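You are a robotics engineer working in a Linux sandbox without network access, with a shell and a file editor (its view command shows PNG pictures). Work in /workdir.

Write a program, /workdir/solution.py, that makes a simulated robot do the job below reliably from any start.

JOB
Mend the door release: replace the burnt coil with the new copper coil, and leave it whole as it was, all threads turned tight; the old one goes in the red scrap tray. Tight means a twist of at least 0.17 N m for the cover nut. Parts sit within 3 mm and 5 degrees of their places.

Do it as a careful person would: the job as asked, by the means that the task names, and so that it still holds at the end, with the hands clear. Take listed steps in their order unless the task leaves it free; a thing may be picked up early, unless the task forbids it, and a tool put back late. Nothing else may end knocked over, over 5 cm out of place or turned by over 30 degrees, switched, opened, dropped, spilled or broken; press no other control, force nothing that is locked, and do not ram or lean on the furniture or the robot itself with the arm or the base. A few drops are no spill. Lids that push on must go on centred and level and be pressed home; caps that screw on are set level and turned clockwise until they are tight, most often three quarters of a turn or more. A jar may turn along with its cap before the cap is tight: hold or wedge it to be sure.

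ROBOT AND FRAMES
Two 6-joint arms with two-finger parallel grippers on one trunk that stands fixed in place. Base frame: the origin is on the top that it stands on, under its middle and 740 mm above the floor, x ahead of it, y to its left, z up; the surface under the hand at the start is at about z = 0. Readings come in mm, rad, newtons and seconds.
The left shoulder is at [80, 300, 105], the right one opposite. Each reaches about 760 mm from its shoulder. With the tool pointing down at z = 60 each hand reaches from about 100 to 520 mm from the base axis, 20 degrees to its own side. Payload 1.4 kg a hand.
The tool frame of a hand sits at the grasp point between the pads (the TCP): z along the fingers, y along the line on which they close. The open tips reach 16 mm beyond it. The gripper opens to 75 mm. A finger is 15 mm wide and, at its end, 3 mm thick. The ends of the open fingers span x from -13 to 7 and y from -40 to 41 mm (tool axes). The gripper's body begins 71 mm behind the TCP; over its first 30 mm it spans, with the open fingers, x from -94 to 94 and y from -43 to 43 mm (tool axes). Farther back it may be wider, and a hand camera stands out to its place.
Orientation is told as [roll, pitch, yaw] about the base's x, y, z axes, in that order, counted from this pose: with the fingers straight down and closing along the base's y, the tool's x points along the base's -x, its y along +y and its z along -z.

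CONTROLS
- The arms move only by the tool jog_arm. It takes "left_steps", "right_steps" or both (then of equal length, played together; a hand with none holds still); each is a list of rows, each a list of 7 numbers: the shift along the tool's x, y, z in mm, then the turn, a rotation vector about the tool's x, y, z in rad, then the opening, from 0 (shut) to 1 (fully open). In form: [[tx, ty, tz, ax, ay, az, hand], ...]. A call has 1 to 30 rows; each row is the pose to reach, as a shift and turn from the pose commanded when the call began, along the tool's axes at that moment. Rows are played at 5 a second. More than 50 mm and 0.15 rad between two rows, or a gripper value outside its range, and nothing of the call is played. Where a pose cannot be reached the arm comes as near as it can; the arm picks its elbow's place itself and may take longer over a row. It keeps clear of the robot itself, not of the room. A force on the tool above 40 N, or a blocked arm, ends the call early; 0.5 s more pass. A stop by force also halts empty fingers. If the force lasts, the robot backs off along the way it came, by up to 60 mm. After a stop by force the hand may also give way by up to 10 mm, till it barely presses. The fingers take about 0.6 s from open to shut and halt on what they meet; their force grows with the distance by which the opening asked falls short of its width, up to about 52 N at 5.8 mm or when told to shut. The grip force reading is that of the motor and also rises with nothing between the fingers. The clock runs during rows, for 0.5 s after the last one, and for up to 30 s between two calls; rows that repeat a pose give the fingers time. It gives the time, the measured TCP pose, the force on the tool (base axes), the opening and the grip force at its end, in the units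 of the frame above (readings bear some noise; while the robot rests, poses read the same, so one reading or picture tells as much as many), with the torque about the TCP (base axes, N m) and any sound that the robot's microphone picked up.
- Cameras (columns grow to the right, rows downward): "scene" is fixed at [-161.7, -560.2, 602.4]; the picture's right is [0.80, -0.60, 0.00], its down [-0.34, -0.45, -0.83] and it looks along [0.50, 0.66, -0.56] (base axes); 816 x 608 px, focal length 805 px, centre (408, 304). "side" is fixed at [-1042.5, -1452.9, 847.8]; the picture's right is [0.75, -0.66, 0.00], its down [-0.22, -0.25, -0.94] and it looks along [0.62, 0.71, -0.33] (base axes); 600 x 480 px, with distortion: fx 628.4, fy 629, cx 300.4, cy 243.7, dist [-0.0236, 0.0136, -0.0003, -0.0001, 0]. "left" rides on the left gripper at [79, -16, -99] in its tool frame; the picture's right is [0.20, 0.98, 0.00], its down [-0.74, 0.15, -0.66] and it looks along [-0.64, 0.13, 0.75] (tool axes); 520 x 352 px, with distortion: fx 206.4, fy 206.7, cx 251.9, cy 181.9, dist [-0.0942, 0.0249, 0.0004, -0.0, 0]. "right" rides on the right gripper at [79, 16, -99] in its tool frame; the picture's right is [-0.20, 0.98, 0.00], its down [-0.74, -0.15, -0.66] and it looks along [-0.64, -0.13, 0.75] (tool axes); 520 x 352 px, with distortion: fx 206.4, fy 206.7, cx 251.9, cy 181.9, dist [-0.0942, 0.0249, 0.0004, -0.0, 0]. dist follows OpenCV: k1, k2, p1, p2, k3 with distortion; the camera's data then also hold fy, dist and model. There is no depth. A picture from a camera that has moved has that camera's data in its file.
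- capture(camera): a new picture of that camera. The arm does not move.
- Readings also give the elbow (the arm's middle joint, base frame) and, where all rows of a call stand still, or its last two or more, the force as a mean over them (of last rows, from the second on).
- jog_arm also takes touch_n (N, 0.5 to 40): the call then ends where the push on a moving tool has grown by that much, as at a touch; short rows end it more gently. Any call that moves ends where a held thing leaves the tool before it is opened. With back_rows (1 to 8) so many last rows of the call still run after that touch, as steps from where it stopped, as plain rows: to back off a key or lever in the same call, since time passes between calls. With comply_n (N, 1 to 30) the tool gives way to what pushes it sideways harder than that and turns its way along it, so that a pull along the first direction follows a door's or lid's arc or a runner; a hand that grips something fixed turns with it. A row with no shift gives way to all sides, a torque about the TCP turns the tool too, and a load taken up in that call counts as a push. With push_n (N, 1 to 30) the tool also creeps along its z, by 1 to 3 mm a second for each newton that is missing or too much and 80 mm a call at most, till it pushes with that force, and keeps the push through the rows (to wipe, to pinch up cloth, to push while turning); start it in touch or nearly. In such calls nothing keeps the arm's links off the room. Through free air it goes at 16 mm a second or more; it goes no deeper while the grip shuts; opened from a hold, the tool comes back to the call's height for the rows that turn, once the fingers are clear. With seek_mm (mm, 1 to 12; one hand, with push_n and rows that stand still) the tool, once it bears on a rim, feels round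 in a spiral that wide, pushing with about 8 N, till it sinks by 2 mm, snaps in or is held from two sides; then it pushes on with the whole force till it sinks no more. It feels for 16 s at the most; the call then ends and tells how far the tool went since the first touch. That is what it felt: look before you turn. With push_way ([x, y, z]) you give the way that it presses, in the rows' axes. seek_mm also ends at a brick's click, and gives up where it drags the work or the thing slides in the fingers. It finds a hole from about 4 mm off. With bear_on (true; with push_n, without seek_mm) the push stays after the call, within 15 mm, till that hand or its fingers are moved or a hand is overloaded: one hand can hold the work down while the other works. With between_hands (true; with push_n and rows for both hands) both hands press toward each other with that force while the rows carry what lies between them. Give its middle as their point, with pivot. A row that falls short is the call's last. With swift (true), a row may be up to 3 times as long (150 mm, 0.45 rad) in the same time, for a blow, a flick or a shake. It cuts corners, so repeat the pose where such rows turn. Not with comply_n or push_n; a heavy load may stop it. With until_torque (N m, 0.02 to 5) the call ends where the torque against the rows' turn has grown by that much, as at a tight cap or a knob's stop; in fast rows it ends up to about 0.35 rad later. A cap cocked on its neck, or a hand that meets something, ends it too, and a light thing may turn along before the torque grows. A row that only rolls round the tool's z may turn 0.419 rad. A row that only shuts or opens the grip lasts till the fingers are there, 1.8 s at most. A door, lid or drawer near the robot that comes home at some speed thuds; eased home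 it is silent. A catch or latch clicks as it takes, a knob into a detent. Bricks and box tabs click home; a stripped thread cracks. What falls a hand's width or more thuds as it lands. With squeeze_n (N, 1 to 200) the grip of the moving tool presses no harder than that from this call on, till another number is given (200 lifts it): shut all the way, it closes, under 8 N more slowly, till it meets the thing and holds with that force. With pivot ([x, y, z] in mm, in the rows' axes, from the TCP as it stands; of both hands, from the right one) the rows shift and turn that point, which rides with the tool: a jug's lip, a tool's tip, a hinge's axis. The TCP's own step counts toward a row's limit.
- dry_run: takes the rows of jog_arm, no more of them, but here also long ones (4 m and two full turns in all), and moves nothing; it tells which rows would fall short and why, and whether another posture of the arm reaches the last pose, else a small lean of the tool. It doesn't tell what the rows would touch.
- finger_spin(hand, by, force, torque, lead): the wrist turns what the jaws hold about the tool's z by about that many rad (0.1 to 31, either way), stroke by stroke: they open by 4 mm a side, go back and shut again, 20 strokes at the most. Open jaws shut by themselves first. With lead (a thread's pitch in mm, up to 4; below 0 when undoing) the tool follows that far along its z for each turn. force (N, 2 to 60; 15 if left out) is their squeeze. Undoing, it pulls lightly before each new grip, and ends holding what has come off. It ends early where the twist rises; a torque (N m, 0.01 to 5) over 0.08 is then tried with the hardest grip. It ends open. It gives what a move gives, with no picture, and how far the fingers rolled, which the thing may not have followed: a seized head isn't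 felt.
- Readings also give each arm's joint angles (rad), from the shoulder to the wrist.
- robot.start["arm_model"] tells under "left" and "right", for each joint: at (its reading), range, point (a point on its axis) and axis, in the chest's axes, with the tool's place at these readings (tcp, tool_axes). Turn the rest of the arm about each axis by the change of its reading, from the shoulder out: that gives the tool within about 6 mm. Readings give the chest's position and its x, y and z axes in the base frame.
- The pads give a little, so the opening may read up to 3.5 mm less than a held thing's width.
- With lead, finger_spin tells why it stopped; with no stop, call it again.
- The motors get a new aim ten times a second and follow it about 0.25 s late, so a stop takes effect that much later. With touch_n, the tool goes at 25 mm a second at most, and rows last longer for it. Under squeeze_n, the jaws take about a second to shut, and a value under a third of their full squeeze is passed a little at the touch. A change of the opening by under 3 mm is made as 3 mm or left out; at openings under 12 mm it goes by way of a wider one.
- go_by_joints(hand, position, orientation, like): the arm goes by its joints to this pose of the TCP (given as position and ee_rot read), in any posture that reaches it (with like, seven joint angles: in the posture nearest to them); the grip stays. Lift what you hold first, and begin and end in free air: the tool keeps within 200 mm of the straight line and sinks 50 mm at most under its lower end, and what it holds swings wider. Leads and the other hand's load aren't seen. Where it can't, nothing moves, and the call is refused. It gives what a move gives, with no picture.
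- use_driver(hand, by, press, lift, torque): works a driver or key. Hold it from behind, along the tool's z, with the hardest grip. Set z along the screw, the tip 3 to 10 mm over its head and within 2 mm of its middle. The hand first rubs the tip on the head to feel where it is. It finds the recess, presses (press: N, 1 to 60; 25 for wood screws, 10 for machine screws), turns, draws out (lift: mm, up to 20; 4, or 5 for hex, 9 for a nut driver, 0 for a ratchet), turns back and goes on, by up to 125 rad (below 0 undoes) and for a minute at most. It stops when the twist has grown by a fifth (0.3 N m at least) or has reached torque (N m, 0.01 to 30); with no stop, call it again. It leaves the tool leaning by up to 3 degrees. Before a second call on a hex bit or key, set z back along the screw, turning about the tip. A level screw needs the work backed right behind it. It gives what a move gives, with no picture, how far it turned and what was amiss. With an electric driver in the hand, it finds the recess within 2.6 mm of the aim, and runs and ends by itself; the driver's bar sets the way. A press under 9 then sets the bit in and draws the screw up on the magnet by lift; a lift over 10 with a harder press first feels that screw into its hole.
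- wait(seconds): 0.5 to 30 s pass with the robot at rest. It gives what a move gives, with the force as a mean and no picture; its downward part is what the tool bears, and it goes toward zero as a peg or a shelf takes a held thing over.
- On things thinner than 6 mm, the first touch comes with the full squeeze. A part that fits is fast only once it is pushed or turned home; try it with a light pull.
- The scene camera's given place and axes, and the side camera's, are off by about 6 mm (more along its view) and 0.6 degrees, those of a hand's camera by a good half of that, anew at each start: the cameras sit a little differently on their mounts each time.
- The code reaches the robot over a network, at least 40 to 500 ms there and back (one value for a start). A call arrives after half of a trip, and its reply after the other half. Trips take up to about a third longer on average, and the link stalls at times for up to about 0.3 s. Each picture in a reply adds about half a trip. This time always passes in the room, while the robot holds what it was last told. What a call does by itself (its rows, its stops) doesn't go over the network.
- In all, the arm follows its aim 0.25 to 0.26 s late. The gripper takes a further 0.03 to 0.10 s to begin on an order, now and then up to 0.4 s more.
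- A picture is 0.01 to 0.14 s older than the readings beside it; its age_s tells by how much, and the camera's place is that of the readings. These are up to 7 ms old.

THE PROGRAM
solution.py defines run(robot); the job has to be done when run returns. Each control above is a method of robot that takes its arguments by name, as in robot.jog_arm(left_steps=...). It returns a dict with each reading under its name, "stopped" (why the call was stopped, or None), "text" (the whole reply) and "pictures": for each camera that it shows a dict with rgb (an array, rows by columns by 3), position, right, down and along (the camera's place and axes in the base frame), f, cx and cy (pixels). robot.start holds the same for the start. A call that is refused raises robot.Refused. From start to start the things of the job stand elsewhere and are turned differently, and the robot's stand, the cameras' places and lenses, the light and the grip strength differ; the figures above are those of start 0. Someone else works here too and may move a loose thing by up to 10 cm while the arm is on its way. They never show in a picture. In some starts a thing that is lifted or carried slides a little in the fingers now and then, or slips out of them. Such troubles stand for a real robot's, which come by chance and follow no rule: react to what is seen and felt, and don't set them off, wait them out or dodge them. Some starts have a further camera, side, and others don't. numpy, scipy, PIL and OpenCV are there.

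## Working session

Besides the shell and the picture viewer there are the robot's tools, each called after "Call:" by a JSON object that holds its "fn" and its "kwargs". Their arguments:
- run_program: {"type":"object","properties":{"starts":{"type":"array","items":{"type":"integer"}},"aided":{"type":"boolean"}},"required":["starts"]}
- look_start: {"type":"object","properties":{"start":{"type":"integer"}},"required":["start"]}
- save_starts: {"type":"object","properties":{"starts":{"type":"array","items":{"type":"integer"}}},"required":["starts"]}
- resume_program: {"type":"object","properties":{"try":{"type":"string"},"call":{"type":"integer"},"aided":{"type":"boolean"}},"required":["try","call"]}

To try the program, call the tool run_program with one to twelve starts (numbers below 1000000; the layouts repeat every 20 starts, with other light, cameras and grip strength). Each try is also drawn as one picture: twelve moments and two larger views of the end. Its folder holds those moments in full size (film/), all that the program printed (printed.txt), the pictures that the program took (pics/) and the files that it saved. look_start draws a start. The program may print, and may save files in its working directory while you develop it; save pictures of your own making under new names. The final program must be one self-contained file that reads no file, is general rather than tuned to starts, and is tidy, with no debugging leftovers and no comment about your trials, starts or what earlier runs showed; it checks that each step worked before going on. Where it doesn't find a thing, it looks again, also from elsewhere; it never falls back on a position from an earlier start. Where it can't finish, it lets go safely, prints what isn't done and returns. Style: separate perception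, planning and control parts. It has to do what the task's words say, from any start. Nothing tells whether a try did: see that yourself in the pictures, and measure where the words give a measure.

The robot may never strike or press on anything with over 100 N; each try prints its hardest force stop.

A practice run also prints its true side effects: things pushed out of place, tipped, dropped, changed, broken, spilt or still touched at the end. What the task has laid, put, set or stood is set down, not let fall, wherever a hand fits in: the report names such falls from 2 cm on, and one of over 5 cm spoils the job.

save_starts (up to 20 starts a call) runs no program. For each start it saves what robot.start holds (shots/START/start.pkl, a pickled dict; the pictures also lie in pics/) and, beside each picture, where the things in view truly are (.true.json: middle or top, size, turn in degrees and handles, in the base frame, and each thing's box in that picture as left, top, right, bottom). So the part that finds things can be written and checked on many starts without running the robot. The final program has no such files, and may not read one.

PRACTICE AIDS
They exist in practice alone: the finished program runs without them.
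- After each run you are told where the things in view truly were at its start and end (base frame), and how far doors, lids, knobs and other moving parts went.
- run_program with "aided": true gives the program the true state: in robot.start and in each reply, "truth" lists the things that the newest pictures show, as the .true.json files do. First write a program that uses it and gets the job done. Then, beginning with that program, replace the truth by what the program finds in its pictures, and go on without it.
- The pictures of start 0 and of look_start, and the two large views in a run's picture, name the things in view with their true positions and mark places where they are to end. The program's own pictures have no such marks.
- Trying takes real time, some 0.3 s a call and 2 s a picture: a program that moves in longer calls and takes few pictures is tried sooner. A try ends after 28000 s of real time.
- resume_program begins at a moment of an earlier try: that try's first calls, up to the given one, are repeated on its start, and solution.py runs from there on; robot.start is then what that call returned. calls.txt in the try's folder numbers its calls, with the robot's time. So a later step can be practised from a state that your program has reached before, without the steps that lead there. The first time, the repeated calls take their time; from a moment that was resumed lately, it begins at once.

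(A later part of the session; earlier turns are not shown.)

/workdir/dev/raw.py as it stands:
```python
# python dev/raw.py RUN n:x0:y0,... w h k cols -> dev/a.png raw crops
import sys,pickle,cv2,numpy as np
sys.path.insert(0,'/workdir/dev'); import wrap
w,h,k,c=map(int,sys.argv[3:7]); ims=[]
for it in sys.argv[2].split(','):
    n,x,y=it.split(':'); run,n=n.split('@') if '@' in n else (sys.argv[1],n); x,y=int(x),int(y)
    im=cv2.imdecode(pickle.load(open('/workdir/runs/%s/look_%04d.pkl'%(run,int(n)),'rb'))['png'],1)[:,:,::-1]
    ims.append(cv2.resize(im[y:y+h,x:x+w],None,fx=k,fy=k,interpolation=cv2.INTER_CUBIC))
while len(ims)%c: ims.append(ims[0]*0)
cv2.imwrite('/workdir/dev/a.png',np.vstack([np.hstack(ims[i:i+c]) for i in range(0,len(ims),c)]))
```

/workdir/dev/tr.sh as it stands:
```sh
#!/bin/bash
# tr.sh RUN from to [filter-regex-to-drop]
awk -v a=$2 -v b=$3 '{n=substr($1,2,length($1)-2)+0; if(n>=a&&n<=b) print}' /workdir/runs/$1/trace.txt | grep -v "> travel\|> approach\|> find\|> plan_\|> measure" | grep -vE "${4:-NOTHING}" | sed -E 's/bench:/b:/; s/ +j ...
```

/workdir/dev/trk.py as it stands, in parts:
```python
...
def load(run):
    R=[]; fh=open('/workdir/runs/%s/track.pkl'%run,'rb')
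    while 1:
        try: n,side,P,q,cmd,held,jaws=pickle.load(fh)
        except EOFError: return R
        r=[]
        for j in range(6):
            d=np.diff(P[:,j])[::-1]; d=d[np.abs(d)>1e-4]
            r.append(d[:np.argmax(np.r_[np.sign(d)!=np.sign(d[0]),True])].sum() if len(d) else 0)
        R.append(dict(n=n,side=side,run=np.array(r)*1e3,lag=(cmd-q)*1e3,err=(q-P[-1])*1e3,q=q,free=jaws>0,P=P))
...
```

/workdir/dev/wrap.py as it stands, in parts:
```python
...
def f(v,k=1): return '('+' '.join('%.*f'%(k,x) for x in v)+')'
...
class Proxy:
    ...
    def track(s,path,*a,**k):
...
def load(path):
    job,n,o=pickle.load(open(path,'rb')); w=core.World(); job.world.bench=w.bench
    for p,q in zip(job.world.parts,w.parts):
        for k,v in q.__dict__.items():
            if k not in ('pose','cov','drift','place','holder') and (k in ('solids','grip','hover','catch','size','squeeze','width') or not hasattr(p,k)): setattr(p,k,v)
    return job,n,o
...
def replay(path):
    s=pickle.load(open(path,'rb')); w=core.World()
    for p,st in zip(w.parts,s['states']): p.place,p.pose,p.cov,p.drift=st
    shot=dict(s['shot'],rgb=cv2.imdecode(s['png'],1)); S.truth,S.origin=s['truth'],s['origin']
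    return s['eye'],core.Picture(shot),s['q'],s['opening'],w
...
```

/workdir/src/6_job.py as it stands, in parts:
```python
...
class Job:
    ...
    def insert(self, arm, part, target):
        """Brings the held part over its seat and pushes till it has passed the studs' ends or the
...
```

```bash
cd /workdir; cat > dev/tt.py <<'E'
# tt.py RUN from to name-substring : truth of things at looks
import sys,glob; sys.path.insert(0,'/workdir/dev')
from wrap import *
last=None
for x in sorted(glob.glob('/workdir/runs/%s/look_*.pkl'%sys.argv[1])):
    n=int(x[-8:-4])
    if int(sys.argv[2])<=n<=int(sys.argv[3]):
        s=pickle.load(open(x,'rb'))
        t=[(t['name'][:12],f(np.array(t['centre'])-s['origin'],0),t['yaw'],t['tilt'],t['foot_top_z']) for t in s['truth'] if any(k in t['name'] for k in sys.argv[4].split(','))]
        if t!=last: print(n,*[' '.join(map(str,u))+' |' for u in t])
        last=t
E
W=250 dev/tr.sh 024_start30 253 302 "run \(|> settle|> press" | sed -E 's/ (nutA|nutB|cover|bar|tray):[0-9.]+\/[0-9]+//g'; python dev/tt.py 024_start30 253 345 copper,retain
```

```text
[253] look (16.9 -280.7 70.9)(0.3 0.8 -0.2) jump (0.1 2.3 -0.7) b:0.71/106 burnt:0.86/96err(-0.6 -1.5 -0.4)err(0.3 -1.4 -0.8)
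[253] CHECKPOINT step 9 call 253
[253] STEP 9 fit the new coil
[253] < plan_pick <13.56 left (0.0 0.0 28.0)(0.0 0.0 180.0)>
[253] < plan_pick <13.45 left (0.0 0.0 28.0)(0.0 0.0 180.0)>
[253] > pick  coil left (0.0 0.0 28.0)(0.0 0.0 180.0)
[253] > rest  right
[254] right 14  w 74.8 F [6.9, 0.3, 3.2] Mz -0.07 
[255] left 14  w 46.8 F [-11.5, 2.7, -4.2] Mz 0.1 
[256] look (111.8 157.5 79.6)(0.1 -0.5 -37.1) jump (-0.6 5.0 3.2) b:0.72/298 coil:0.87/75
[257] left 10  w 46.8 F [0.0, -1.3, 3.7] Mz 0.08 
[258] look (111.8 150.2 39.2)(0.5 -0.6 -38.2) jump (-0.7 -2.2 0.7) b:0.68/143 coil:0.71/89
[259] left 9  w 46.8 F [-0.3, -1.0, 3.2] Mz 0.1 
[260] look (112.8 152.8 37.2)(0.1 -0.3 -37.9) jump (0.2 -0.2 -0.3) b:0.73/129 coil:0.76/87
[261] left 4 {'squeeze_n': 28} w 25.6 F [3.6, -0.3, 0.3] Mz 0.0 
[262] left 7  w 25.6 F [0.0, 0.9, -4.7] Mz -0.01 
[263] look (111.9 152.7 54.1)(-0.3 0.4 -37.9) jump (1.0 0.8 -2.3) b:0.62/199 coil:0.59/50HELD(0.1 -0.1 -29.8)(-0.1 -0.3 180.0)at(111.7 152.6 24.3)(0.2 -0.7 142.1)err(0.9 0.5 -1.1)tilt1
[263] > insert  left coil (0.0 0.0 20.0)(0.0 0.0 90.0)
[264] left 13  w 0.0 F [0.2, -0.3, 0.3] Mz -0.05 ['stopped in row 10 (left hand): the held thing left the tool']
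[264] < travel RAISED the new coil slipped out of the left hand
[264] < insert RAISED the new coil slipped out of the left hand
[264] > recover 
[265] left 4  w 16.0 F [1.2, -1.3, -0.6] Mz -0.01 
[266] left 5  w 16.0 F [1.8, -0.4, 0.7] Mz -0.02 
[267] left 16  w 74.8 F [8.9, -5.4, 4.5] Mz -0.12 
[268] look (21.6 23.1 136.8)(-0.2 0.2 -0.1) jump (-3.3 -2.4 0.9) b:0.88/463err(0.6 -1.5 -0.8)
[268] > spot  left  coil
[268] < measure <(-3.0 -95.0 8.0)(0.0 0.0 180.0) 0.00>
[268] < measure <(54.7 -233.0 8.0)(0.0 0.0 179.7) 0.37>
[268] < measure <(-3.0 -98.0 8.0)(0.0 0.0 15.0) 0.00>
[268] < measure <(-6.0 -107.0 8.0)(0.0 0.0 180.0) 0.00>
[268] < spot 0.00
[269] left 7  w 74.8 F [-11.8, 6.3, -5.6] Mz -0.06 
[270] look (71.1 -0.3 138.7)(-0.6 -0.9 -0.0) jump (1.7 0.8 0.4) b:0.83/384err(0.4 -1.4 -0.8)
[270] > spot  left  coil
[270] < measure <(55.7 -233.7 8.0)(0.0 0.0 -179.9) 0.43>
[270] < measure <(52.5 -236.5 8.0)(0.0 0.0 168.5) 0.16>
[270] < measure <(87.3 65.2 8.0)(0.0 0.0 89.1) 0.62>
[270] < measure <(53.4 -226.4 8.0)(0.0 0.0 -176.1) 0.36>
[270] < spot 1.00
[270] < plan_pick <0.22 left (0.0 0.0 28.0)(0.0 0.0 180.0)>
[270] > pick  coil left (0.0 0.0 28.0)(0.0 0.0 180.0)
[271] left 19  w 47.2 F [8.9, -6.3, 0.5] Mz 0.08 
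[272] look (89.7 66.4 45.2)(0.1 -0.0 -91.0) jump (0.5 1.6 -1.2) b:0.77/180 coil:0.53/75err(0.9 2.4 0.6)tilt90
[273] left 8  w 47.2 F [-1.2, -0.4, 3.3] Mz 0.1 
[274] look (89.6 69.3 40.2)(0.4 -0.2 -88.7) jump (0.8 1.0 1.7) b:0.78/163 coil:0.51/83err(0.9 2.6 0.6)tilt90
[275] left 9  w 47.2 F [-0.9, -1.1, 3.2] Mz 0.1 
[276] look (88.9 66.2 38.9)(0.5 0.1 -89.5) jump (-0.1 0.2 0.2) b:0.80/164err(-0.5 1.3 0.0) coil:0.50/83err(1.0 2.7 0.6)tilt90
[277] left 9  w 47.2 F [-0.1, -2.3, 3.5] Mz 0.11 
[278] look (87.9 69.2 37.6)(0.2 -0.2 -90.1) jump (0.3 -0.0 0.1) b:0.81/149err(-0.5 1.5 0.0) coil:0.52/83err(1.1 2.9 0.6)tilt90
[279] left 4 {'squeeze_n': 28} w 27.6 F [-2.2, 0.5, 0.8] Mz -0.05 
[280] left 6  w 27.6 F [-0.7, -0.8, -4.9] Mz -0.01 
[281] look (88.0 69.2 48.3)(-0.2 0.1 -90.0) jump (0.3 0.3 -2.0) b:0.78/187err(-0.5 1.4 0.0) coil:0.67/48HELD(0.5 0.3 -30.4)(0.2 -0.8 179.9)at(88.2 68.8 17.9)(0.4 -0.9 89.9)err(1.3 2.5 -0.5)tilt90
[281] > insert  left coil (0.0 0.0 20.0)(0.0 0.0 90.0)
[282] left 10  w 27.6 F [7.6, -5.8, 0.9] Mz -0.04 
[283] look (-2.1 -1.3 117.0)(-0.4 -0.7 -89.5) jump (-1.4 0.8 0.9) b:0.84/346 coil:0.63/51HELD(0.5 0.3 -30.4)(0.2 -0.9 180.0)at(-2.0 -2.1 86.6)(0.6 -0.2 90.4)err(1.2 1.8 1.2)tilt90
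[284] left 12  w 27.6 F [-1.9, 0.8, 1.7] Mz 0.09 
[285] look (-1.6 -0.6 61.3)(0.2 -1.1 -90.2) jump (-0.3 -1.5 1.2) b:0.75/245 coil:0.62/63HELD(0.5 0.3 -30.4)(0.2 -0.9 -180.0)at(-1.2 -1.7 30.9)(-0.0 0.3 89.8)err(0.8 1.3 0.5)tilt90
[286] left 9  w 27.6 F [-0.3, -0.1, 3.8] Mz 0.1 
[287] look (-0.3 -0.5 62.3)(0.4 -1.1 -90.4) jump (0.1 -0.2 -0.1) b:0.74/243 coil:0.72/54HELD(0.6 0.4 -30.5)(0.2 -0.8 -179.9)at(0.2 -1.8 31.8)(-0.2 0.3 89.7)err(1.2 1.3 0.4)tilt90
[288] left 9  w 27.6 F [-0.9, -0.7, 3.3] Mz 0.04 
[289] look (-0.1 -0.7 61.7)(0.1 -0.9 -90.2) jump (-0.2 0.1 -0.2) b:0.72/248 coil:0.74/55HELD(0.6 0.4 -30.5)(0.1 -0.8 -179.9)at(0.4 -1.8 31.1)(-0.0 0.1 89.9)err(1.4 1.2 0.7)tilt90
[290] left 9  w 27.6 F [-1.9, -1.0, 2.7] Mz 0.06 
[291] look (-0.3 1.2 61.8)(0.4 -0.9 -89.9) jump (0.2 0.1 0.1) b:0.76/237 coil:0.77/53HELD(0.6 0.4 -30.6)(0.1 -0.9 -179.9)at(0.3 0.1 31.2)(-0.2 -0.0 90.2)err(1.3 1.1 0.7)tilt90
[292] left 6  w 27.6 F [-0.4, -2.6, 7.6] Mz 0.02 
[293] look (-0.4 2.9 56.9)(0.2 -0.7 -90.0) jump (-0.1 0.1 0.3) b:0.75/213 coil:0.77/50HELD(3.1 0.6 -32.2)(0.4 1.3 -179.8)at(0.2 -0.6 24.7)(0.2 2.0 90.1)err(1.3 -0.2 -0.7)tilt90
[294] left 6  w 27.6 F [2.4, -4.7, 15.0] Mz 0.04 
[295] look (-0.4 2.8 56.4)(0.2 -0.7 -90.2) jump (0.1 0.2 0.4) b:0.76/223 coil:0.79/43HELD(3.0 0.6 -32.3)(0.4 0.9 -179.8)at(0.4 -0.6 24.2)(0.2 1.6 90.0)err(1.4 -0.2 -1.2)tilt90
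[296] left 7  w 27.6 F [0.0, -3.7, 15.3] Mz 0.04 
[297] look (-0.3 2.8 56.4)(0.3 -0.8 -90.2) jump (0.1 0.1 0.4) b:0.75/223 coil:0.77/44HELD(2.9 0.7 -32.2)(0.5 0.7 -179.7)at(0.5 -0.5 24.3)(0.2 1.5 90.0)err(1.5 -0.2 -1.2)tilt90
[298] left 9  w 27.6 F [0.4, -3.9, 20.0] Mz 0.0 
[299] look (-0.4 2.9 56.1)(0.6 -1.1 -90.2) jump (-0.0 -0.0 0.4) b:0.75/222 coil:0.72/44HELD(2.9 0.7 -32.2)(0.5 0.5 -179.7)at(0.6 -0.7 24.0)(-0.1 1.6 90.1)err(1.6 -0.3 -1.4)tilt90
[300] left 4  w 46.8 F [-2.6, 2.8, 0.2] Mz -0.03 
[301] left 6  w 46.8 F [0.7, -0.3, -3.8] Mz -0.03 
[302] look (1.3 1.4 77.8)(0.9 -1.3 -90.2) jump (0.6 0.1 -2.3) b:0.71/286 coil:0.16/79err(-1.0 0.0 -2.4)tilt105
[302] > check_seated  left coil 
[302] < measure <(-2.2 -0.7 21.8)(1.0 0.2 -89.5) 0.49>
[302] CHECKPOINT step 10 call 302
[302] STEP 10 fit the retainer bar
[302] < plan_pick <0.18 left (0.0 0.0 18.5)(0.0 0.0 0.0)>
[302] > pick  bar left (0.0 0.0 18.5)(0.0 0.0 0.0)
253 copper coil (112 152 22) -38.0 0 [8.0, 36.0] | coil retaine (-66 -5 13) -90.0 0 [8.0, 18.0] |
256 copper coil (112 152 22) -38.0 0 [8.0, 36.0] |
263 copper coil (111 152 39) -38.0 1 [25.0, 53.0] |
268 copper coil (87 66 21) -90.0 90 [8.0, 34.0] | coil retaine (-66 -5 13) -90.0 0 [8.0, 18.0] |
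270 copper coil (87 66 21) -90.0 90 [8.0, 34.0] |
272 copper coil (87 66 21) -90.0 90 [8.0, 34.0] | coil retaine (-66 -5 13) -90.0 0 [8.0, 18.0] |
281 copper coil (87 66 32) -90.0 90 [19.0, 45.0] | coil retaine (-66 -5 13) -90.0 0 [8.0, 18.0] |
283 copper coil (-3 -4 99) -89.0 90 [86.0, 112.0] | coil retaine (-66 -5 13) -90.0 0 [8.0, 18.0] |
285 copper coil (-2 -3 44) -90.0 90 [30.0, 57.0] | coil retaine (-66 -5 13) -90.0 0 [8.0, 18.0] |
287 copper coil (-1 -3 45) -90.0 90 [31.0, 58.0] | coil retaine (-66 -5 13) -90.0 0 [8.0, 18.0] |
289 copper coil (-1 -3 44) -90.0 90 [31.0, 57.0] | coil retaine (-66 -5 13) -90.0 0 [8.0, 18.0] |
291 copper coil (-1 -1 44) -90.0 90 [31.0, 57.0] | coil retaine (-66 -5 13) -90.0 0 [8.0, 18.0] |
293 copper coil (-1 0 39) -90.0 90 [26.0, 53.0] | coil retaine (-66 -5 13) -90.0 0 [8.0, 18.0] |
295 copper coil (-1 0 39) -90.0 90 [26.0, 52.0] | coil retaine (-66 -5 13) -90.0 0 [8.0, 18.0] |
302 copper coil (1 0 36) -90.0 105 [20.0, 52.0] | coil retaine (-66 -5 13) -90.0 0 [8.0, 18.0] |
309 copper coil (1 0 36) -90.0 105 [20.0, 52.0] | coil retaine (-65 -6 29) -90.0 1 [24.0, 34.0] |
311 copper coil (1 0 36) -90.0 105 [20.0, 52.0] | coil retaine (-2 1 94) -90.0 0 [89.0, 99.0] |
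313 copper coil (1 0 36) -90.0 105 [20.0, 52.0] | coil retaine (-1 2 81) -90.0 0 [76.0, 86.0] |
315 copper coil (1 0 36) -90.0 105 [20.0, 52.0] | coil retaine (1 -1 78) -90.0 1 [73.0, 83.0] |
317 copper coil (1 0 36) -90.0 105 [20.0, 52.0] | coil retaine (0 -1 82) -90.0 1 [77.0, 88.0] |
319 copper coil (1 0 36) -90.0 105 [20.0, 52.0] | coil retaine (-2 -1 79) -90.0 1 [74.0, 84.0] |
321 copper coil (1 0 36) -90.0 105 [20.0, 52.0] | coil retaine (-1 2 80) -90.0 1 [74.0, 85.0] |
323 copper coil (1 0 36) -90.0 105 [20.0, 52.0] | coil retaine (0 0 80) -90.0 1 [74.0, 85.0] |
325 copper coil (1 0 36) -90.0 105 [20.0, 52.0] | coil retaine (-1 1 69) -90.0 1 [64.0, 74.0] |
327 copper coil (1 0 36) -90.0 105 [20.0, 52.0] | coil retaine (-1 1 57) -90.0 1 [52.0, 62.0] |
329 copper coil (1 0 36) -90.0 104 [20.0, 52.0] | coil retaine (-1 1 56) -90.0 1 [51.0, 61.0] |
331 copper coil (1 0 36) -90.0 104 [20.0, 52.0] | coil retaine (-1 1 56) -90.0 1 [52.0, 61.0] |
334 copper coil (1 0 36) -90.0 105 [20.0, 52.0] | coil retaine (0 1 55) -90.0 10 [49.0, 62.0] |
338 copper coil (1 0 36) -90.0 105 [20.0, 52.0] |
```

```bash
cd /workdir; F="run \(|> settle|> press|< measure|(left|right) [0-9]+  w [0-9.]+ F.*Mz -?[0-9.]+ $"; S='s/ (nutA|nutB|cover|bar|tray|coil|burnt):[0-9.]+\/[0-9]+( |$)/ /g; s/ (nutA|nutB|cover|bar|tray|coil|burnt):[0-9.]+\/[0-9]+( |$)/ /g; s/jump \([^)]*\)//'
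W=300 dev/tr.sh 024_start30 334 378 "$F" | sed -E "$S" | cut -c1-200; python dev/tt.py 024_start30 334 378 'release cover'; echo ------; W=300 dev/tr.sh 024_start29 199 211 "$F" | sed -E "$S" | cut -c1-200;  python dev/tt.py 024_start29 199 330 retain
```

```text
[334] look (2.0 -2.6 85.0)(0.4 -0.3 -90.4)  b:0.78/280 bar:0.23/95err(0.0 -1.0 -2.0)tilt10 coil:0.28/50err(-1.0 0.0 -2.4)tilt105
[334] > check_seated  left bar 
[334] CHECKPOINT step 11 call 334
[334] STEP 11 fit the cover
[334] < plan_pick <0.22 left (0.0 0.0 32.0)(0.0 0.0 0.0)>
[334] > pick  cover left (0.0 0.0 32.0)(0.0 0.0 0.0)
[335] left 12  w 75.0 F [4.4, -4.9, 1.5] Mz 0.1 
[336] look (-71.0 150.5 83.7)(1.2 -0.0 -90.9)  b:0.79/74 cover:0.88/82err(-0.3 1.3 0.0)
[337] left 10  w 75.0 F [-0.9, -0.7, 3.3] Mz 0.09 
[338] look (-71.2 149.8 39.2)(-0.1 0.2 -90.3)  b:0.85/22 
[339] left 4 {'squeeze_n': 28} w 53.8 F [0.7, 0.8, 0.2] Mz -0.05 
[340] left 6  w 53.8 F [0.3, 1.9, -6.1] Mz -0.04 
[341] look (-71.9 149.4 54.3)(0.1 0.3 -90.3)  b:0.86/29 cover:0.80/51HELD(-0.4 0.0 -31.3)(-0.1 0.0 0.1)at(-71.8 149.9 23.1)(0.0 0.4 -90.1)err(0.2 -0.2 0.1)
[341] > insert  left cover (0.0 0.0 20.0)(0.0 0.0 -90.0)
[342] left 13  w 20.0 F [0.0, 0.5, -0.1] Mz 0.05 ['stopped in row 7 (left hand): the held thing left the tool']
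[342] < travel RAISED the cover slipped out of the left hand
[342] < insert RAISED the cover slipped out of the left hand
[342] > recover 
[343] left 4  w 36.0 F [0.5, 0.9, -0.1] Mz -0.05 
[344] left 5  w 36.0 F [-0.2, 0.1, -0.5] Mz -0.03 
[345] left 18  w 75.0 F [5.8, -3.7, 1.9] Mz -0.09 
[346] look (-39.5 77.5 135.6)(-0.5 -0.0 -0.3)  b:0.86/341 bar:0.59/71err(0.9 -0.8 -3.0)tilt10 coil:0.15/28err(-1.0 0.0 -2.4)tilt105 
[346] > spot  left  cover
[346] < spot 1.00
[346] < plan_pick <0.22 left (0.0 0.0 32.0)(0.0 0.0 0.0)>
[346] > pick  cover left (0.0 0.0 32.0)(0.0 0.0 0.0)
[347] left 19  w 75.0 F [6.4, -1.3, 0.7] Mz 0.08 
[348] look (-58.0 126.4 79.9)(0.5 0.3 -92.1)  b:0.84/56 
[349] left 10  w 75.0 F [-2.0, -1.5, 3.4] Mz 0.09 
[350] look (-57.9 125.9 38.0)(-0.2 0.1 -92.4)  b:0.82/27 
[351] left 4 {'squeeze_n': 28} w 53.8 F [-0.3, -0.9, 0.9] Mz -0.01 
[352] left 7  w 53.8 F [0.1, 0.3, -5.4] Mz 0.0 
[353] look (-58.5 126.3 56.9)(-0.1 0.2 -92.4)  b:0.86/37 cover:0.79/52HELD(1.0 -0.0 -30.0)(-0.1 -0.0 0.3)at(-58.6 125.4 26.9)(-0.2 0.2 -92.1)err(-0.6 0.4 0.9)
[353] > insert  left cover (0.0 0.0 20.0)(0.0 0.0 -90.0)
[354] left 13  w 53.8 F [-4.8, 7.2, -5.6] Mz -0.07 
[355] look (0.3 -0.8 111.1)(-0.6 -0.1 -90.2)  b:0.91/174 cover:0.87/56HELD(1.0 -0.1 -30.1)(-0.2 0.0 0.3)at(-0.1 -1.9 81.1)(-0.8 -0.1 -90.0)err(0.2 0.2 0.1)
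[356] left 9  w 53.8 F [-0.9, -1.4, 1.7] Mz 0.07 
[357] look (-1.0 -0.5 79.5)(0.0 -0.5 -90.9)  b:0.77/155 cover:0.88/55HELD(0.9 -0.2 -30.0)(-0.4 0.0 0.3)at(-1.2 -1.7 49.5)(-0.3 -0.5 -90.6)err(-0.0 0.4 0.5)tilt1
[358] left 9  w 53.8 F [-1.9, 0.3, 1.9] Mz 0.07 
[359] look (-0.4 1.5 78.7)(0.2 0.2 -90.4)  b:0.79/149 cover:0.87/56HELD(0.9 -0.3 -30.0)(-0.4 0.0 0.3)at(-0.5 0.7 48.7)(-0.2 0.2 -90.1)err(0.6 0.6 -0.3)tilt1
[360] left 9  w 53.8 F [0.1, -1.0, 2.5] Mz 0.08 
[361] look (1.6 0.4 80.0)(0.5 -0.0 -90.2)  b:0.78/158 cover:0.87/55HELD(0.9 -0.3 -30.0)(-0.5 -0.0 0.3)at(1.5 -0.5 50.0)(0.0 -0.0 -89.9)err(0.5 0.5 0.0)tilt1
[362] left 9  w 53.8 F [-1.4, -1.1, 1.5] Mz 0.09 
[363] look (0.1 0.1 81.7)(0.5 -0.1 -90.4)  b:0.82/160 cover:0.88/56HELD(0.9 -0.3 -29.9)(-0.5 -0.0 0.3)at(0.1 -0.9 51.8)(-0.0 -0.1 -90.1)err(0.1 0.2 -0.2)tilt1
[364] left 11  w 53.8 F [-1.2, -0.5, 2.9] Mz 0.09 
[365] look (-0.5 0.9 57.1)(0.5 0.0 -90.3)  b:0.77/129 cover:0.84/49HELD(0.9 -0.3 -29.9)(-0.4 -0.0 0.3)at(-0.5 0.0 27.1)(0.1 -0.0 -90.0)err(0.5 0.0 0.2)tilt1
[366] left 7  w 53.8 F [0.6, -3.4, 9.2] Mz 0.08 
[367] look (-0.0 0.8 53.2)(0.6 -0.1 -90.3)  b:0.82/127 cover:0.84/47HELD(0.9 -0.3 -29.9)(-0.4 -0.0 0.4)at(-0.0 -0.2 23.3)(0.2 -0.1 -90.0)err(-0.1 -0.1 0.3)tilt1
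[368] left 7  w 53.8 F [3.0, -5.1, 16.4] Mz 0.1 
[369] look (0.0 1.2 52.9)(0.9 -0.3 -90.4)  b:0.82/127 cover:0.80/51HELD(0.9 -0.3 -29.9)(-0.3 0.2 0.4)at(0.2 0.1 23.0)(0.6 -0.1 -89.9)err(-0.0 0.2 -0.0)tilt1
[370] left 9  w 53.8 F [0.6, -3.4, 20.3] Mz 0.05 
[371] look (0.0 1.3 52.5)(1.4 -0.6 -90.4)  b:0.83/127 cover:0.82/51HELD(0.8 -0.3 -29.8)(-0.3 0.5 0.5)at(0.4 0.2 22.7)(1.0 -0.1 -89.9)err(0.0 0.2 -0.3)tilt1
[372] left 4  w 74.8 F [-0.8, 0.7, 0.3] Mz 0.02 
[373] left 9  w 74.8 F [-0.1, -0.1, -4.2] Mz 0.0 
[374] look (-0.5 1.7 87.6)(1.1 -0.3 -90.3)  b:0.76/159 cover:0.64/65err(2.0 -0.1 -3.0)tilt6
[374] > check_seated  left cover 
[374] < check_seated RAISED the cover is not down on its seat
[374] > recover 
[375] left 5  w 74.8 F [0.3, -1.6, -4.7] Mz -0.01 
[375] < plan_pick <0.21 left (0.0 0.0 32.0)(0.0 0.0 0.0)>
[375] > pick  cover left (0.0 0.0 32.0)(0.0 0.0 0.0)
[376] left 6  w 74.8 F [-5.3, 6.2, -2.8] Mz -0.09 
[377] look (0.5 -0.4 96.2)(0.6 0.0 -88.7)  b:0.84/167 
[378] left 10  w 74.8 F [-1.8, -1.4, 3.6] Mz 0.1 
334 release cove (-70 149 29) -90.0 0 [8.0, 50.0] |
341 release cove (-72 150 44) -90.0 0 [22.0, 65.0] |
346 release cove (-58 125 29) -92.0 0 [8.0, 50.0] |
353 release cove (-58 125 47) -92.0 0 [26.0, 69.0] |
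355 release cove (0 -2 102) -90.0 0 [80.0, 123.0] |
357 release cove (-1 -2 70) -91.0 1 [49.0, 92.0] |
359 release cove (-1 0 70) -90.0 1 [48.0, 91.0] |
361 release cove (1 -1 71) -90.0 1 [49.0, 92.0] |
363 release cove (0 -1 73) -90.0 1 [51.0, 94.0] |
365 release cove (-1 0 48) -90.0 1 [26.0, 70.0] |
367 release cove (0 0 44) -90.0 1 [23.0, 66.0] |
369 release cove (0 0 44) -90.0 1 [22.0, 65.0] |
371 release cove (0 0 44) -90.0 1 [22.0, 66.0] |
374 release cove (-2 0 44) -90.0 6 [20.0, 68.0] |
------
[199] look (96.4 -5.9 85.9)(-1.7 -0.6 90.0)  b:0.73/177 bar:0.93/94 
[199] CHECKPOINT step 7 call 199
[199] STEP 7 take the retainer bar off
[199] < plan_pick <0.13 right (0.0 0.0 18.5)(0.0 0.0 180.0)>
[199] > pick  bar right (0.0 0.0 18.5)(0.0 0.0 180.0)
[200] right 9  w 35.6 F [7.4, 7.5, 1.5] Mz 0.04 
[201] look (-3.3 0.4 73.3)(-0.1 0.2 90.2)  b:0.83/149 burnt:0.52/56
[202] right 8  w 35.6 F [-2.8, -1.1, 2.5] Mz -0.06 
[203] look (-2.0 1.0 66.5)(-0.0 -0.1 90.6)  b:0.81/144 burnt:0.41/49
[204] right 9  w 35.6 F [-1.5, 0.5, 3.5] Mz -0.08 
[205] look (-0.5 0.7 67.4)(-0.3 -0.2 90.1)  b:0.79/140 burnt:0.53/58
[206] right 4 {'squeeze_n': 28} w 15.2 F [-0.1, 0.8, 0.1] Mz -0.03 
[207] right 8  w 0.0 F [0.0, -0.4, 0.2] Mz 0.03 ['stopped in row 5 (right hand): the held thing left the tool']
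[207] < travel RAISED the retainer bar slipped out of the right hand
[207] < pick RAISED the retainer bar slipped out of the right hand
[207] > recover 
[208] right 4  w 15.8 F [-0.1, -1.0, -2.1] Mz -0.01 
[209] right 5  w 15.8 F [-1.3, -0.9, -0.8] Mz -0.02 
[210] right 17  w 74.9 F [7.4, 7.8, 3.6] Mz 0.08 
[211] look (-2.6 2.0 134.1)(0.2 -0.0 0.2)  b:0.82/312 burnt:0.17/63 coil:0.83/68err(1.3 1.6 -0.4) tray:0.82/191err(0.2 -1.5 -0.8)
[211] > spot  right  bar
[211] < spot 1.00
[211] CHECKPOINT step 8 call 211
[211] STEP 8 put the burnt coil in the scrap tray
[211] < plan_pick <0.12 right (0.0 0.0 28.0)(0.0 0.0 180.0)>
[211] > pick  burnt right (0.0 0.0 28.0)(0.0 0.0 180.0)
199 coil retaine (-1 -1 53) -90.0 0 [48.0, 58.0] |
211 coil retaine (-1 0 53) -90.0 0 [48.0, 58.0] |
220 coil retaine (-1 -1 115) -90.0 0 [110.0, 119.0] |
222 coil retaine (15 -277 60) 180.0 1 [55.0, 65.0] |
225 coil retaine (18 -275 45) 179.0 1 [40.0, 50.0] |
228 coil retaine (18 -275 45) 180.0 0 [40.0, 50.0] |
```

```bash
cd /workdir; cat > dev/ts.sh <<'E'
#!/bin/bash
F="run \(|> settle|> press|< measure|< .*RAISED.*XXXX|> recover|(left|right) [0-9]+  w [0-9.]+ F.*Mz -?[0-9.]+ $"; S='s/ (nutA|nutB|cover|bar|tray|coil|burnt):[0-9.]+\/[0-9]+( |$)/ /g; s/ (nutA|nutB|cover|bar|tray|coil|burnt):[0-9.]+\/[0-9]+( |$)/ /g; s/jump \([^)]*\)//'
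W=400 /workdir/dev/tr.sh $1 $2 $3 "$F|${4:-NOTHING}" | sed -E "$S" | cut -c1-${C:-190}
E
chmod +x dev/ts.sh; dev/ts.sh 024_start32 182 197; dev/ts.sh 024_start32 298 330; python dev/tt.py 024_start32 190 330 'release cover'
```

```text
[182] look (-80.4 -28.5 52.5)(0.1 -0.6 165.8)  b:0.89/57 cover:0.92/52err(1.4 0.7 0.0)
[182] CHECKPOINT step 6 call 182
[182] STEP 6 take the cover off
[182] < plan_pick <0.07 right (0.0 0.0 32.0)(0.0 0.0 180.0)>
[182] > pick  cover right (0.0 0.0 32.0)(0.0 0.0 180.0)
[183] right 17  w 75.0 F [-3.8, -4.8, -2.3] Mz 0.12 
[184] look (-2.8 3.1 92.4)(-0.2 -0.3 90.8)  b:0.86/68 cover:0.89/65err(1.4 0.7 0.0)
[185] right 10  w 75.0 F [-1.7, 1.8, 4.7] Mz -0.11 
[186] look (-1.2 -0.2 52.3)(-0.1 0.2 89.9)  b:0.73/60 cover:0.90/44err(1.4 0.7 0.0)
[187] right 4 {'squeeze_n': 28} w 53.9 F [1.5, 0.4, 0.0] Mz 0.04 
[188] right 11  w 53.9 F [2.9, 0.9, -4.3] Mz 0.11 
[189] look (0.6 2.1 113.3)(-0.2 0.6 90.0)  b:0.91/64 cover:0.78/51HELD(1.2 0.0 -32.2)(-0.3 0.1 180.0)at(0.7 3.0 81.1)(-0.2 -0.5 -90.0)err(0.7 0.2 0.1)
[189] > park  cover
[189] < plan_parking (95.4 7.4 8.0)(0.0 0.0 -90.0)
[190] right 10  w 53.9 F [-0.9, 0.8, 1.7] Mz -0.11 
[191] look (93.7 4.5 66.2)(0.3 0.2 90.1)  b:0.63/168 cover:0.73/61HELD(1.2 -0.0 -31.9)(-0.4 0.1 180.0)at(93.5 5.6 34.3)(-0.7 -0.0 -90.0)err(1.7 -0.4 -1.7) bar:0.89/98err(1.6 -0.3 0.0) 
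[191] > put_down  right cover (95.4 7.4 8.0)(0.0 0.0 -90.0)
[192] right 4  w 53.9 F [1.4, -0.7, 1.6] Mz 0.13 
[193] right 7  w 53.9 F [1.7, 2.0, 5.3] Mz 0.07 
[194] look (94.5 5.8 38.3)(-0.4 0.2 89.9)  b:0.53/154 cover:0.83/43HELD(1.2 0.0 -31.8)(-0.4 0.2 179.9)at(94.7 6.8 6.5)(-0.0 -0.1 -90.2)err(0.7 -0.1 -1.5) bar:0.91/75err(1.6 -0.3 0.0) 
[195] right 4  w 74.7 F [1.5, 1.7, 1.8] Mz 0.03 
[196] right 9  w 74.7 F [0.8, 0.5, -4.1] Mz 0.03 
[197] look (95.5 6.0 75.8)(-0.0 0.4 89.8)  b:0.64/168 bar:0.91/99err(1.6 -0.4 0.0) 
[197] CHECKPOINT step 7 call 197
[197] STEP 7 take the retainer bar off
[197] < plan_pick <0.07 right (0.0 0.0 18.5)(0.0 0.0 180.0)>
[197] > pick  bar right (0.0 0.0 18.5)(0.0 0.0 180.0)
[298] look (-0.5 2.0 93.4)(-1.0 -0.8 -90.0)  b:0.83/255 coil:0.87/51
[298] > check_seated  left bar 
[298] CHECKPOINT step 11 call 298
[298] STEP 11 fit the cover
[298] < plan_pick <0.14 left (0.0 0.0 32.0)(0.0 0.0 0.0)>
[298] > pick  cover left (0.0 0.0 32.0)(0.0 0.0 0.0)
[299] left 9  w 75.0 F [-9.2, 14.7, -9.4] Mz 0.0 
[300] LOOK FAILED (121.0 -43.1 89.1)(7.5 -14.2 -90.1)
[300] < pick RAISED the left hand does not make out the bench
[301] left 6  w 75.0 F [6.1, -13.3, 2.1] Mz 0.01 
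[301] < plan_pick <0.14 left (0.0 0.0 32.0)(0.0 0.0 0.0)>
[301] > pick  cover left (0.0 0.0 32.0)(0.0 0.0 0.0)
[302] left 9  w 74.7 F [-10.6, 19.4, -10.1] Mz 0.01 ['stopped in row 5 (left hand): the force on the tool passed its limit at 40 N (the readings are from after the stop)']
[302] < travel RAISED stopped in row 5 (left hand): the force on the tool passed its limit at 40 N (the readings are from after the stop)
[302] < pick RAISED stopped in row 5 (left hand): the force on the tool passed its limit at 40 N (the readings are from after the stop)
[303] left 5  w 75.0 F [-3.0, 4.6, -3.1] Mz 0.01 ['stopped in row 3 (left hand): the force on the tool passed its limit at 40 N (the readings are from after the stop)']
[303] < travel RAISED stopped in row 3 (left hand): the force on the tool passed its limit at 40 N (the readings are from after the stop)
[303] < recover RAISED stopped in row 3 (left hand): the force on the tool passed its limit at 40 N (the readings are from after the stop)
[304] left 6  w 75.0 F [-4.5, 6.7, -3.2] Mz 0.02 
[304] < plan_pick <0.14 left (0.0 0.0 32.0)(0.0 0.0 0.0)>
[304] > pick  cover left (0.0 0.0 32.0)(0.0 0.0 0.0)
[305] left 8  w 75.0 F [4.8, -8.5, -2.4] Mz 0.0 
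[306] look (120.6 -37.3 75.8)(6.7 -11.6 -90.8)  b:0.50/181 cover:0.06/52err(-9.7 4.0 0.0) 
[306] > spot  left  cover
[306] < spot 0.00
[306] < pick RAISED the cover is not where it was
[307] left 6  w 75.0 F [0.3, 2.2, -2.4] Mz -0.02 
[307] > rest  left
[308] left 26  w 75.0 F [-4.9, -1.7, -3.9] Mz -0.05 
[309] right 16  w 74.7 F [-6.9, -7.1, -5.5] Mz 0.1 
[310] look (93.9 10.6 140.6)(0.7 -0.7 0.6)  b:0.78/227 tray:0.60/86err(1.3 -0.8 -0.8)
[310] > spot  right  cover
[310] < spot 1.00
[310] < plan_pick <0.16 right (0.0 0.0 32.0)(0.0 0.0 180.0)>
[310] > pick  cover right (0.0 0.0 32.0)(0.0 0.0 180.0)
[311] right 18  w 74.7 F [6.6, 5.5, 2.3] Mz -0.11 
[312] look (109.0 4.0 83.7)(-1.0 -0.2 98.7)  b:0.60/179 cover:0.88/82err(1.5 -1.0 0.0) 
[313] right 10  w 74.7 F [-0.8, 1.6, 3.0] Mz -0.09 
[314] look (108.1 7.1 48.6)(-1.6 -0.5 98.6)  b:0.56/160 cover:0.86/79err(1.6 -1.2 0.0) 
[315] right 8  w 74.7 F [-0.2, 0.6, 4.1] Mz -0.1 
[316] look (106.8 4.5 43.3)(-1.0 -0.1 98.3)  b:0.56/149 cover:0.83/71err(1.7 -1.1 0.0) 
[317] right 9  w 74.7 F [-0.6, 0.5, 2.8] Mz -0.13 
[318] look (107.0 2.9 42.2)(-0.4 -0.3 98.0)  b:0.55/147 cover:0.83/70err(1.6 -1.1 0.0) 
[319] right 4 {'squeeze_n': 28} w 53.9 F [-0.6, -1.0, 0.2] Mz 0.01 
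[320] right 6  w 53.9 F [-1.2, -0.3, -6.6] Mz -0.05 
[321] look (108.7 5.0 53.6)(-0.3 -0.2 98.2)  b:0.58/175 cover:0.86/64HELD(-0.7 -0.1 -34.5)(-0.1 -0.2 180.0)at(109.0 4.5 19.1)(0.2 -0.0 -81.8)err(2.0 -0.5 0.1) 
[321] > insert  right cover (0.0 0.0 20.0)(0.0 0.0 -90.0)
[322] right 11  w 53.9 F [4.7, 6.1, 1.0] Mz 0.1 
[323] look (-0.7 3.2 123.2)(-0.8 -1.5 90.1)  b:0.93/67 cover:0.80/50HELD(1.5 -0.0 -40.7)(-0.0 3.7 179.9)at(-0.1 5.8 82.6)(0.8 5.2 -90.0)err(0.7 -0.1 0.5)tilt5
[323] < insert RAISED the cover has slid in the fingers
[324] right 5  w 53.9 F [-0.9, -1.6, -5.9] Mz -0.01 
[324] > park  cover 
[324] < plan_parking (95.4 7.4 8.0)(0.0 0.0 -90.0)
[325] right 10  w 53.9 F [-3.4, -1.5, -1.0] Mz -0.08 
[326] look (94.4 9.1 81.6)(0.0 3.5 90.5)  b:0.71/179 cover:0.64/61HELD(1.4 -0.0 -40.3)(-0.1 3.7 180.0)at(94.4 8.1 41.3)(-0.1 0.2 -89.5)err(1.5 -1.0 0.3) 
[326] > put_down  right cover (95.4 7.4 8.0)(0.0 0.0 -90.0)
[327] right 5  w 53.9 F [0.1, 0.4, 1.5] Mz 0.12 
[328] right 7  w 53.9 F [0.1, 1.8, 3.5] Mz 0.06 
[329] look (97.3 11.8 48.7)(-0.6 2.9 90.3)  b:0.68/181 cover:0.86/49HELD(1.4 -0.0 -40.5)(0.0 3.8 179.9)at(97.7 11.2 8.3)(0.6 0.8 -89.8)err(1.5 -1.1 -0.7)tilt1 
[330] right 4  w 75.0 F [0.5, 0.1, -0.4] Mz -0.05 
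191 release cove (92 6 57) -90.0 0 [35.0, 78.0] |
194 release cove (94 7 29) -90.0 0 [8.0, 50.0] |
300 release cove (99 5 29) -87.0 0 [8.0, 50.0] |
306 release cove (104 3 29) -82.0 0 [8.0, 50.0] |
321 release cove (107 5 40) -82.0 0 [19.0, 62.0] |
323 release cove (-1 4 103) -90.0 5 [77.0, 130.0] |
326 release cove (93 9 62) -90.0 0 [41.0, 83.0] |
329 release cove (96 12 30) -90.0 1 [8.0, 52.0] |
```

```bash
cd /workdir; grep -E "^\[(297|298|299|300|301|302|303|304|305|306)\]" runs/024_start32/trace.txt | grep -v "RAISED\|measure" | cut -c1-220; sed -n '299,302p' runs/024_start32/calls.txt | cut -c1-300; python dev/raw.py 024_start32 298:0:0,300:0:0,306:0:0 520 352 1 3
```

```text
[297]     jog_arm left 6  t 760.9 w 36.3 F [-3.1, 10.1, -3.8] Mz -0.01 
[297]     track left run (0 12 -99 87 0 0) err (-0 -6 -8 14 -1 -0) lag (0 26 -19 22 1 0) mm (-0.6 1.6 4.6)
[298] look (-0.5 2.0 93.4)(-1.0 -0.8 -90.0) jump (1.2 -1.0 1.4) bench:0.83/255 nutB:0.90/34 cover:0.94/127 bar:0.72/99 coil:0.87/51 0.2s
[298] > check_seated  left bar 
[298] CHECKPOINT step 11 call 298
[298] STEP 11 fit the cover
[298] > find  cover
[298] > plan_pick   cover 
[298] < plan_pick <0.14 left (0.0 0.0 32.0)(0.0 0.0 0.0)>
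[298] > pick  cover left (0.0 0.0 32.0)(0.0 0.0 0.0)
[298] > travel  left (94.3 7.0 40.0)(0.0 0.0 -90.2) 75.00
[299]     jog_arm left 9  t 764.4 w 75.0 F [-9.2, 14.7, -9.4] Mz 0.0 
[299]     track left run (-179 235 -378 125 22 -183) err (-1 -21 1 -233 -12 4) lag (-6 43 -27 266 28 -17) mm (26.7 -50.1 9.1)
[300] LOOK FAILED (121.0 -43.1 89.1)(7.5 -14.2 -90.1)
[300] > recover 
[300] > travel  left (120.8 -43.0 88.0)(7.4 -14.0 -90.1)
[301]     jog_arm left 6  t 767.4 w 75.0 F [6.1, -13.3, 2.1] Mz 0.01 
[301]     track left run (0 0 0 0 0 0) err (0 35 -7 15 13 -2) lag (-0 -35 7 -15 -13 2) mm (0.3 4.0 -15.4)
[301] > find  cover
[301] > plan_pick   cover 
[301] < plan_pick <0.14 left (0.0 0.0 32.0)(0.0 0.0 0.0)>
[301] > pick  cover left (0.0 0.0 32.0)(0.0 0.0 0.0)
[301] > travel  left (94.3 7.0 40.0)(0.0 0.0 -90.2) 75.00
[302] > recover 
[302] > travel  left (128.8 -51.4 78.2)(9.0 -14.9 -90.1)
[303] > recover 
[303] > travel  left (127.4 -49.0 72.0)(8.2 -13.7 -90.1)
[304]     jog_arm left 6  t 773.5 w 75.0 F [-4.5, 6.7, -3.2] Mz 0.02 
[304]     track left run (0 214 -435 221 0 0) err (1 -201 382 -203 -1 0) lag (-1 42 -31 46 1 -0) mm (-0.3 -0.6 6.2)
[304] > find  cover
[304] > plan_pick   cover 
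[304] < plan_pick <0.14 left (0.0 0.0 32.0)(0.0 0.0 0.0)>
[304] > pick  cover left (0.0 0.0 32.0)(0.0 0.0 0.0)
[304] > travel  left (94.3 7.0 40.0)(0.0 0.0 -90.2) 75.00
[305]     jog_arm left 8  t 776.0 w 75.0 F [4.8, -8.5, -2.4] Mz 0.0 
[305]     track left run (0 -94 219 240 -2 -1) err (-0 4 -29 -214 -6 1) lag (0 -30 40 250 6 -1) mm (27.2 -49.4 3.9)
[306] look (120.6 -37.3 75.8)(6.7 -11.6 -90.8) jump (-0.9 5.1 -8.2) bench:0.50/181 cover:0.06/52err(-9.7 4.0 0.0) bar:0.86/49 coil:0.56/43 0.4s
[306] > spot  left  cover
[306] < spot 0.00
[306] > recover 
[306] > travel  left (120.6 -37.3 75.8)(6.7 -11.6 -90.8)
299 764.4 s jog_arm
300 764.8 s capture
301 767.4 s jog_arm
302 769.6 s jog_arm
```

View /workdir/dev/a.png

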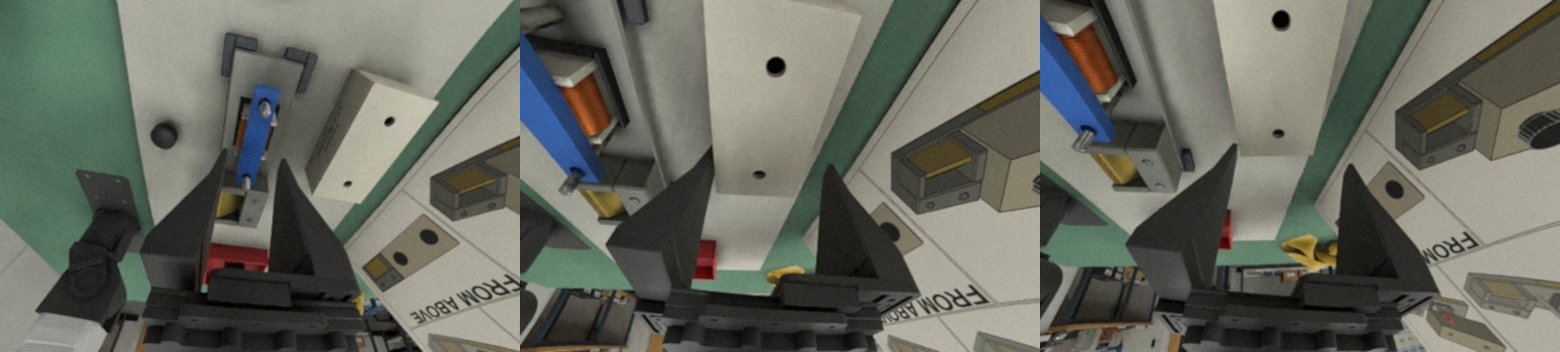

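```bash
cd /workdir; cat > /tmp/t.py <<'E'
import sys; sys.path.insert(0,'/workdir/dev')
from wrap import *
np.set_printoptions(precision=3)
def recs(r):
    fh=open('/workdir/runs/%s/track.pkl'%r,'rb')
    while True:
        try: yield pickle.load(fh)
        except EOFError: return
eye=replay('/workdir/runs/024_start32/look_0298.pkl')[0]; ch=eye.chain
print(ch.low,ch.high); print(ch.points); print(ch.home)
for n,side,P,q,cmd,held,jaws in recs('024_start32'):
    if n in (299,301,304,305): print(n,'path\n',P,'\nq',q,'cmd',cmd)
import glob
for r in sorted(glob.glob('/workdir/runs/024*')):
    r=os.path.basename(r); A=[(np.min(P[:,2]),n,np.abs(q-P[-1]).max()) for n,side,P,q,cmd,held,jaws in recs(r)]
    print(r,['%.2f@%d e%.3f'%a for a in sorted(A)[:5]])
E
python /tmp/t.py
```

```text
[-2.553 -1.506  0.065 -1.506  0.065 -2.029] [2.989 2.029 3.024 1.506 3.077 2.029]
[[ 60.  299.9  64. ]
 [ 80.  299.6 104.9]
 [190.9 298.3 344.5]
 [443.1 295.2 345.5]
 [482.4 294.8 271.4]
 [442.9 294.5 236.2]]
[0.012 0.434 1.374 1.337 1.55  0.017]
299 path
 [[ 1.235  0.764  0.864  1.381  1.534 -0.333]
 [ 1.235  0.764  0.864  1.381  1.534 -0.333]
 [ 1.235  0.764  0.864  1.381  1.534 -0.333]
 [ 1.197  0.805  0.792  1.414  1.538 -0.369]
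 [ 1.16   0.844  0.749  1.419  1.542 -0.405]
 [ 1.124  0.905  0.637  1.471  1.546 -0.441]
 [ 1.089  0.957  0.54   1.506  1.551 -0.478]
 [ 1.056  0.999  0.485  1.506  1.556 -0.516]] 
q [ 1.056  0.978  0.486  1.273  1.545 -0.512] cmd [ 1.05   1.021  0.459  1.539  1.572 -0.529]
301 path
 [[ 1.056  0.978  0.486  1.273  1.545 -0.512]
 [ 1.056  0.978  0.486  1.273  1.545 -0.512]
 [ 1.056  0.978  0.486  1.273  1.545 -0.512]
 [ 1.056  0.978  0.486  1.273  1.545 -0.512]] 
q [ 1.056  1.013  0.479  1.288  1.558 -0.514] cmd [ 1.056  0.978  0.486  1.273  1.545 -0.512]
304 path
 [[ 1.056  1.014  0.484  1.235  1.559 -0.515]
 [ 1.056  1.062  0.359  1.312  1.559 -0.515]
 [ 1.056  0.973  0.513  1.248  1.559 -0.515]
 [ 1.056  1.176  0.1    1.458  1.559 -0.515]
 [ 1.056  1.187  0.078  1.469  1.559 -0.515]] 
q [ 1.056  0.986  0.46   1.266  1.558 -0.515] cmd [ 1.056  1.028  0.429  1.312  1.559 -0.515]
305 path
 [[ 1.056  0.986  0.46   1.266  1.558 -0.515]
 [ 1.056  0.986  0.46   1.266  1.558 -0.515]
 [ 1.056  0.986  0.46   1.266  1.558 -0.515]
 [ 1.056  1.074  0.278  1.435  1.557 -0.515]
 [ 1.056  1.092  0.265  1.506  1.557 -0.514]
 [ 1.056  1.04   0.379  1.506  1.556 -0.515]
 [ 1.056  0.998  0.484  1.506  1.556 -0.516]] 
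q [ 1.056  1.002  0.455  1.292  1.55  -0.514] cmd [ 1.056  0.972  0.496  1.542  1.556 -0.516]
024_start21 ['0.95@13 e0.007', '0.96@227 e0.012', '0.96@225 e0.011', '1.03@15 e0.006', '1.06@11 e0.012']
024_start22 ['0.62@219 e0.016', '0.63@221 e0.015', '0.64@213 e0.035', '0.66@215 e0.019', '0.70@13 e0.015']
024_start23 ['0.76@202 e0.013', '0.76@200 e0.009', '0.79@194 e0.013', '0.80@196 e0.010', '0.83@265 e0.009']
024_start25 ['0.64@438 e0.021', '0.64@431 e0.064', '0.71@433 e0.020', '0.73@185 e0.002', '0.81@436 e0.009']
024_start27 ['0.58@281 e0.012', '0.59@279 e0.038', '0.61@290 e0.017', '0.63@285 e0.005', '0.63@283 e0.014']
024_start28 ['0.80@13 e0.018', '0.83@227 e0.021', '0.85@224 e0.012', '0.85@229 e0.008', '0.85@222 e0.006']
024_start29 ['0.71@6 e0.010', '0.72@200 e0.009', '0.73@198 e0.009', '0.73@194 e0.016', '0.74@192 e0.006']
024_start30 ['0.19@13 e0.118', '0.31@15 e0.016', '0.51@11 e0.017', '0.93@271 e0.009', '0.94@269 e0.006']
024_start32 ['0.08@304 e0.382', '0.26@305 e0.214', '0.46@307 e0.020', '0.47@308 e0.035', '0.49@299 e0.233']
024_start33 ['0.19@6 e0.161', '0.35@8 e0.009', '0.53@345 e0.017', '0.58@4 e0.013', '0.74@354 e0.011']
024_start36 ['0.65@455 e0.012', '0.68@440 e0.019', '0.69@419 e0.027', '0.69@402 e0.051', '0.70@438 e0.055']
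024_start38 ['0.76@13 e0.018', '0.80@231 e0.009', '0.81@229 e0.013', '0.84@11 e0.020', '0.85@15 e0.013']
```

```bash
cd /workdir; cat > /tmp/t.py <<'E'
import sys,glob; sys.path.insert(0,'/workdir/dev')
from wrap import *
np.set_printoptions(precision=2)
def recs(r):
    fh=open('/workdir/runs/%s/track.pkl'%r,'rb')
    while True:
        try: yield pickle.load(fh)
        except EOFError: return
A=[]
for r in sorted(glob.glob('/workdir/runs/024*')):
    r=os.path.basename(r)
    for n,side,P,q,cmd,held,jaws in recs(r):
        A.append(np.r_[q,cmd])
        if np.abs(q-cmd).max()>0.075 and (jaws>0 or held): print(r[-2:],n,side,'q',q,'lag',f((cmd-q)*1e3,0),held)
A=np.array(A); m=(A[:,9]>1.5)&(np.abs(A[:,5]+.5)<.25); print(m.sum()); print(A[m][:12,:6])
m=A[:,9]>1.536; print(m.sum(),np.percentile(A[m,9]-A[m,3],[5,50,95]),A[:,9].max())
E
python /tmp/t.py
```

```text
25 431 left q [0.62 0.91 0.71 1.47 1.52 1.28] lag (8 57 -89 61 1 -39) False
32 2 left q [0.82 0.35 1.25 1.45 1.57 0.83] lag (7 22 -30 79 16 15) False
32 4 left q [ 1.27  0.76  0.74  1.42  1.55 -0.87] lag (5 28 -30 120 -18 -17) False
32 6 left q [1.14 0.75 0.78 1.41 1.55 0.84] lag (-8 -26 -6 131 -18 12) False
32 238 left q [ 1.24  0.79  0.72  1.41  1.56 -0.32] lag (5 30 -48 127 20 12) True
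32 264 left q [ 1.24  0.83  0.69  1.4   1.55 -0.33] lag (-7 19 -23 135 -19 -13) True
32 299 left q [ 1.06  0.98  0.49  1.27  1.54 -0.51] lag (-6 43 -27 266 28 -17) False
32 305 left q [ 1.06  1.    0.46  1.29  1.55 -0.51] lag (0 -30 40 250 6 -1) False
36 438 left q [0.58 0.95 0.68 1.47 1.56 0.49] lag (-7 -30 76 -29 -12 20) False
32
[[ 1.12  0.67  0.96  1.51  1.5  -0.5 ]
 [ 0.83  0.85  0.76  1.51  1.59 -0.71]
 [ 0.88  0.71  0.95  1.5   1.56 -0.69]
 [ 1.05  0.7   0.92  1.48  1.55 -0.53]
 [ 0.87  0.95  0.58  1.47  1.55 -0.7 ]
 [ 1.04  0.76  0.86  1.5   1.58 -0.56]
 [ 0.93  0.79  0.76  1.51  1.55 -0.67]
 [ 0.93  0.91  0.76  1.51  1.56 -0.66]
 [ 0.93  0.91  0.76  1.51  1.57 -0.67]
 [ 0.93  0.91  0.76  1.51  1.56 -0.67]
 [ 0.93  0.9   0.77  1.5   1.56 -0.68]
 [ 0.93  0.91  0.76  1.51  1.56 -0.68]]
5 [0.12 0.13 0.26] 1.542189340455466
```

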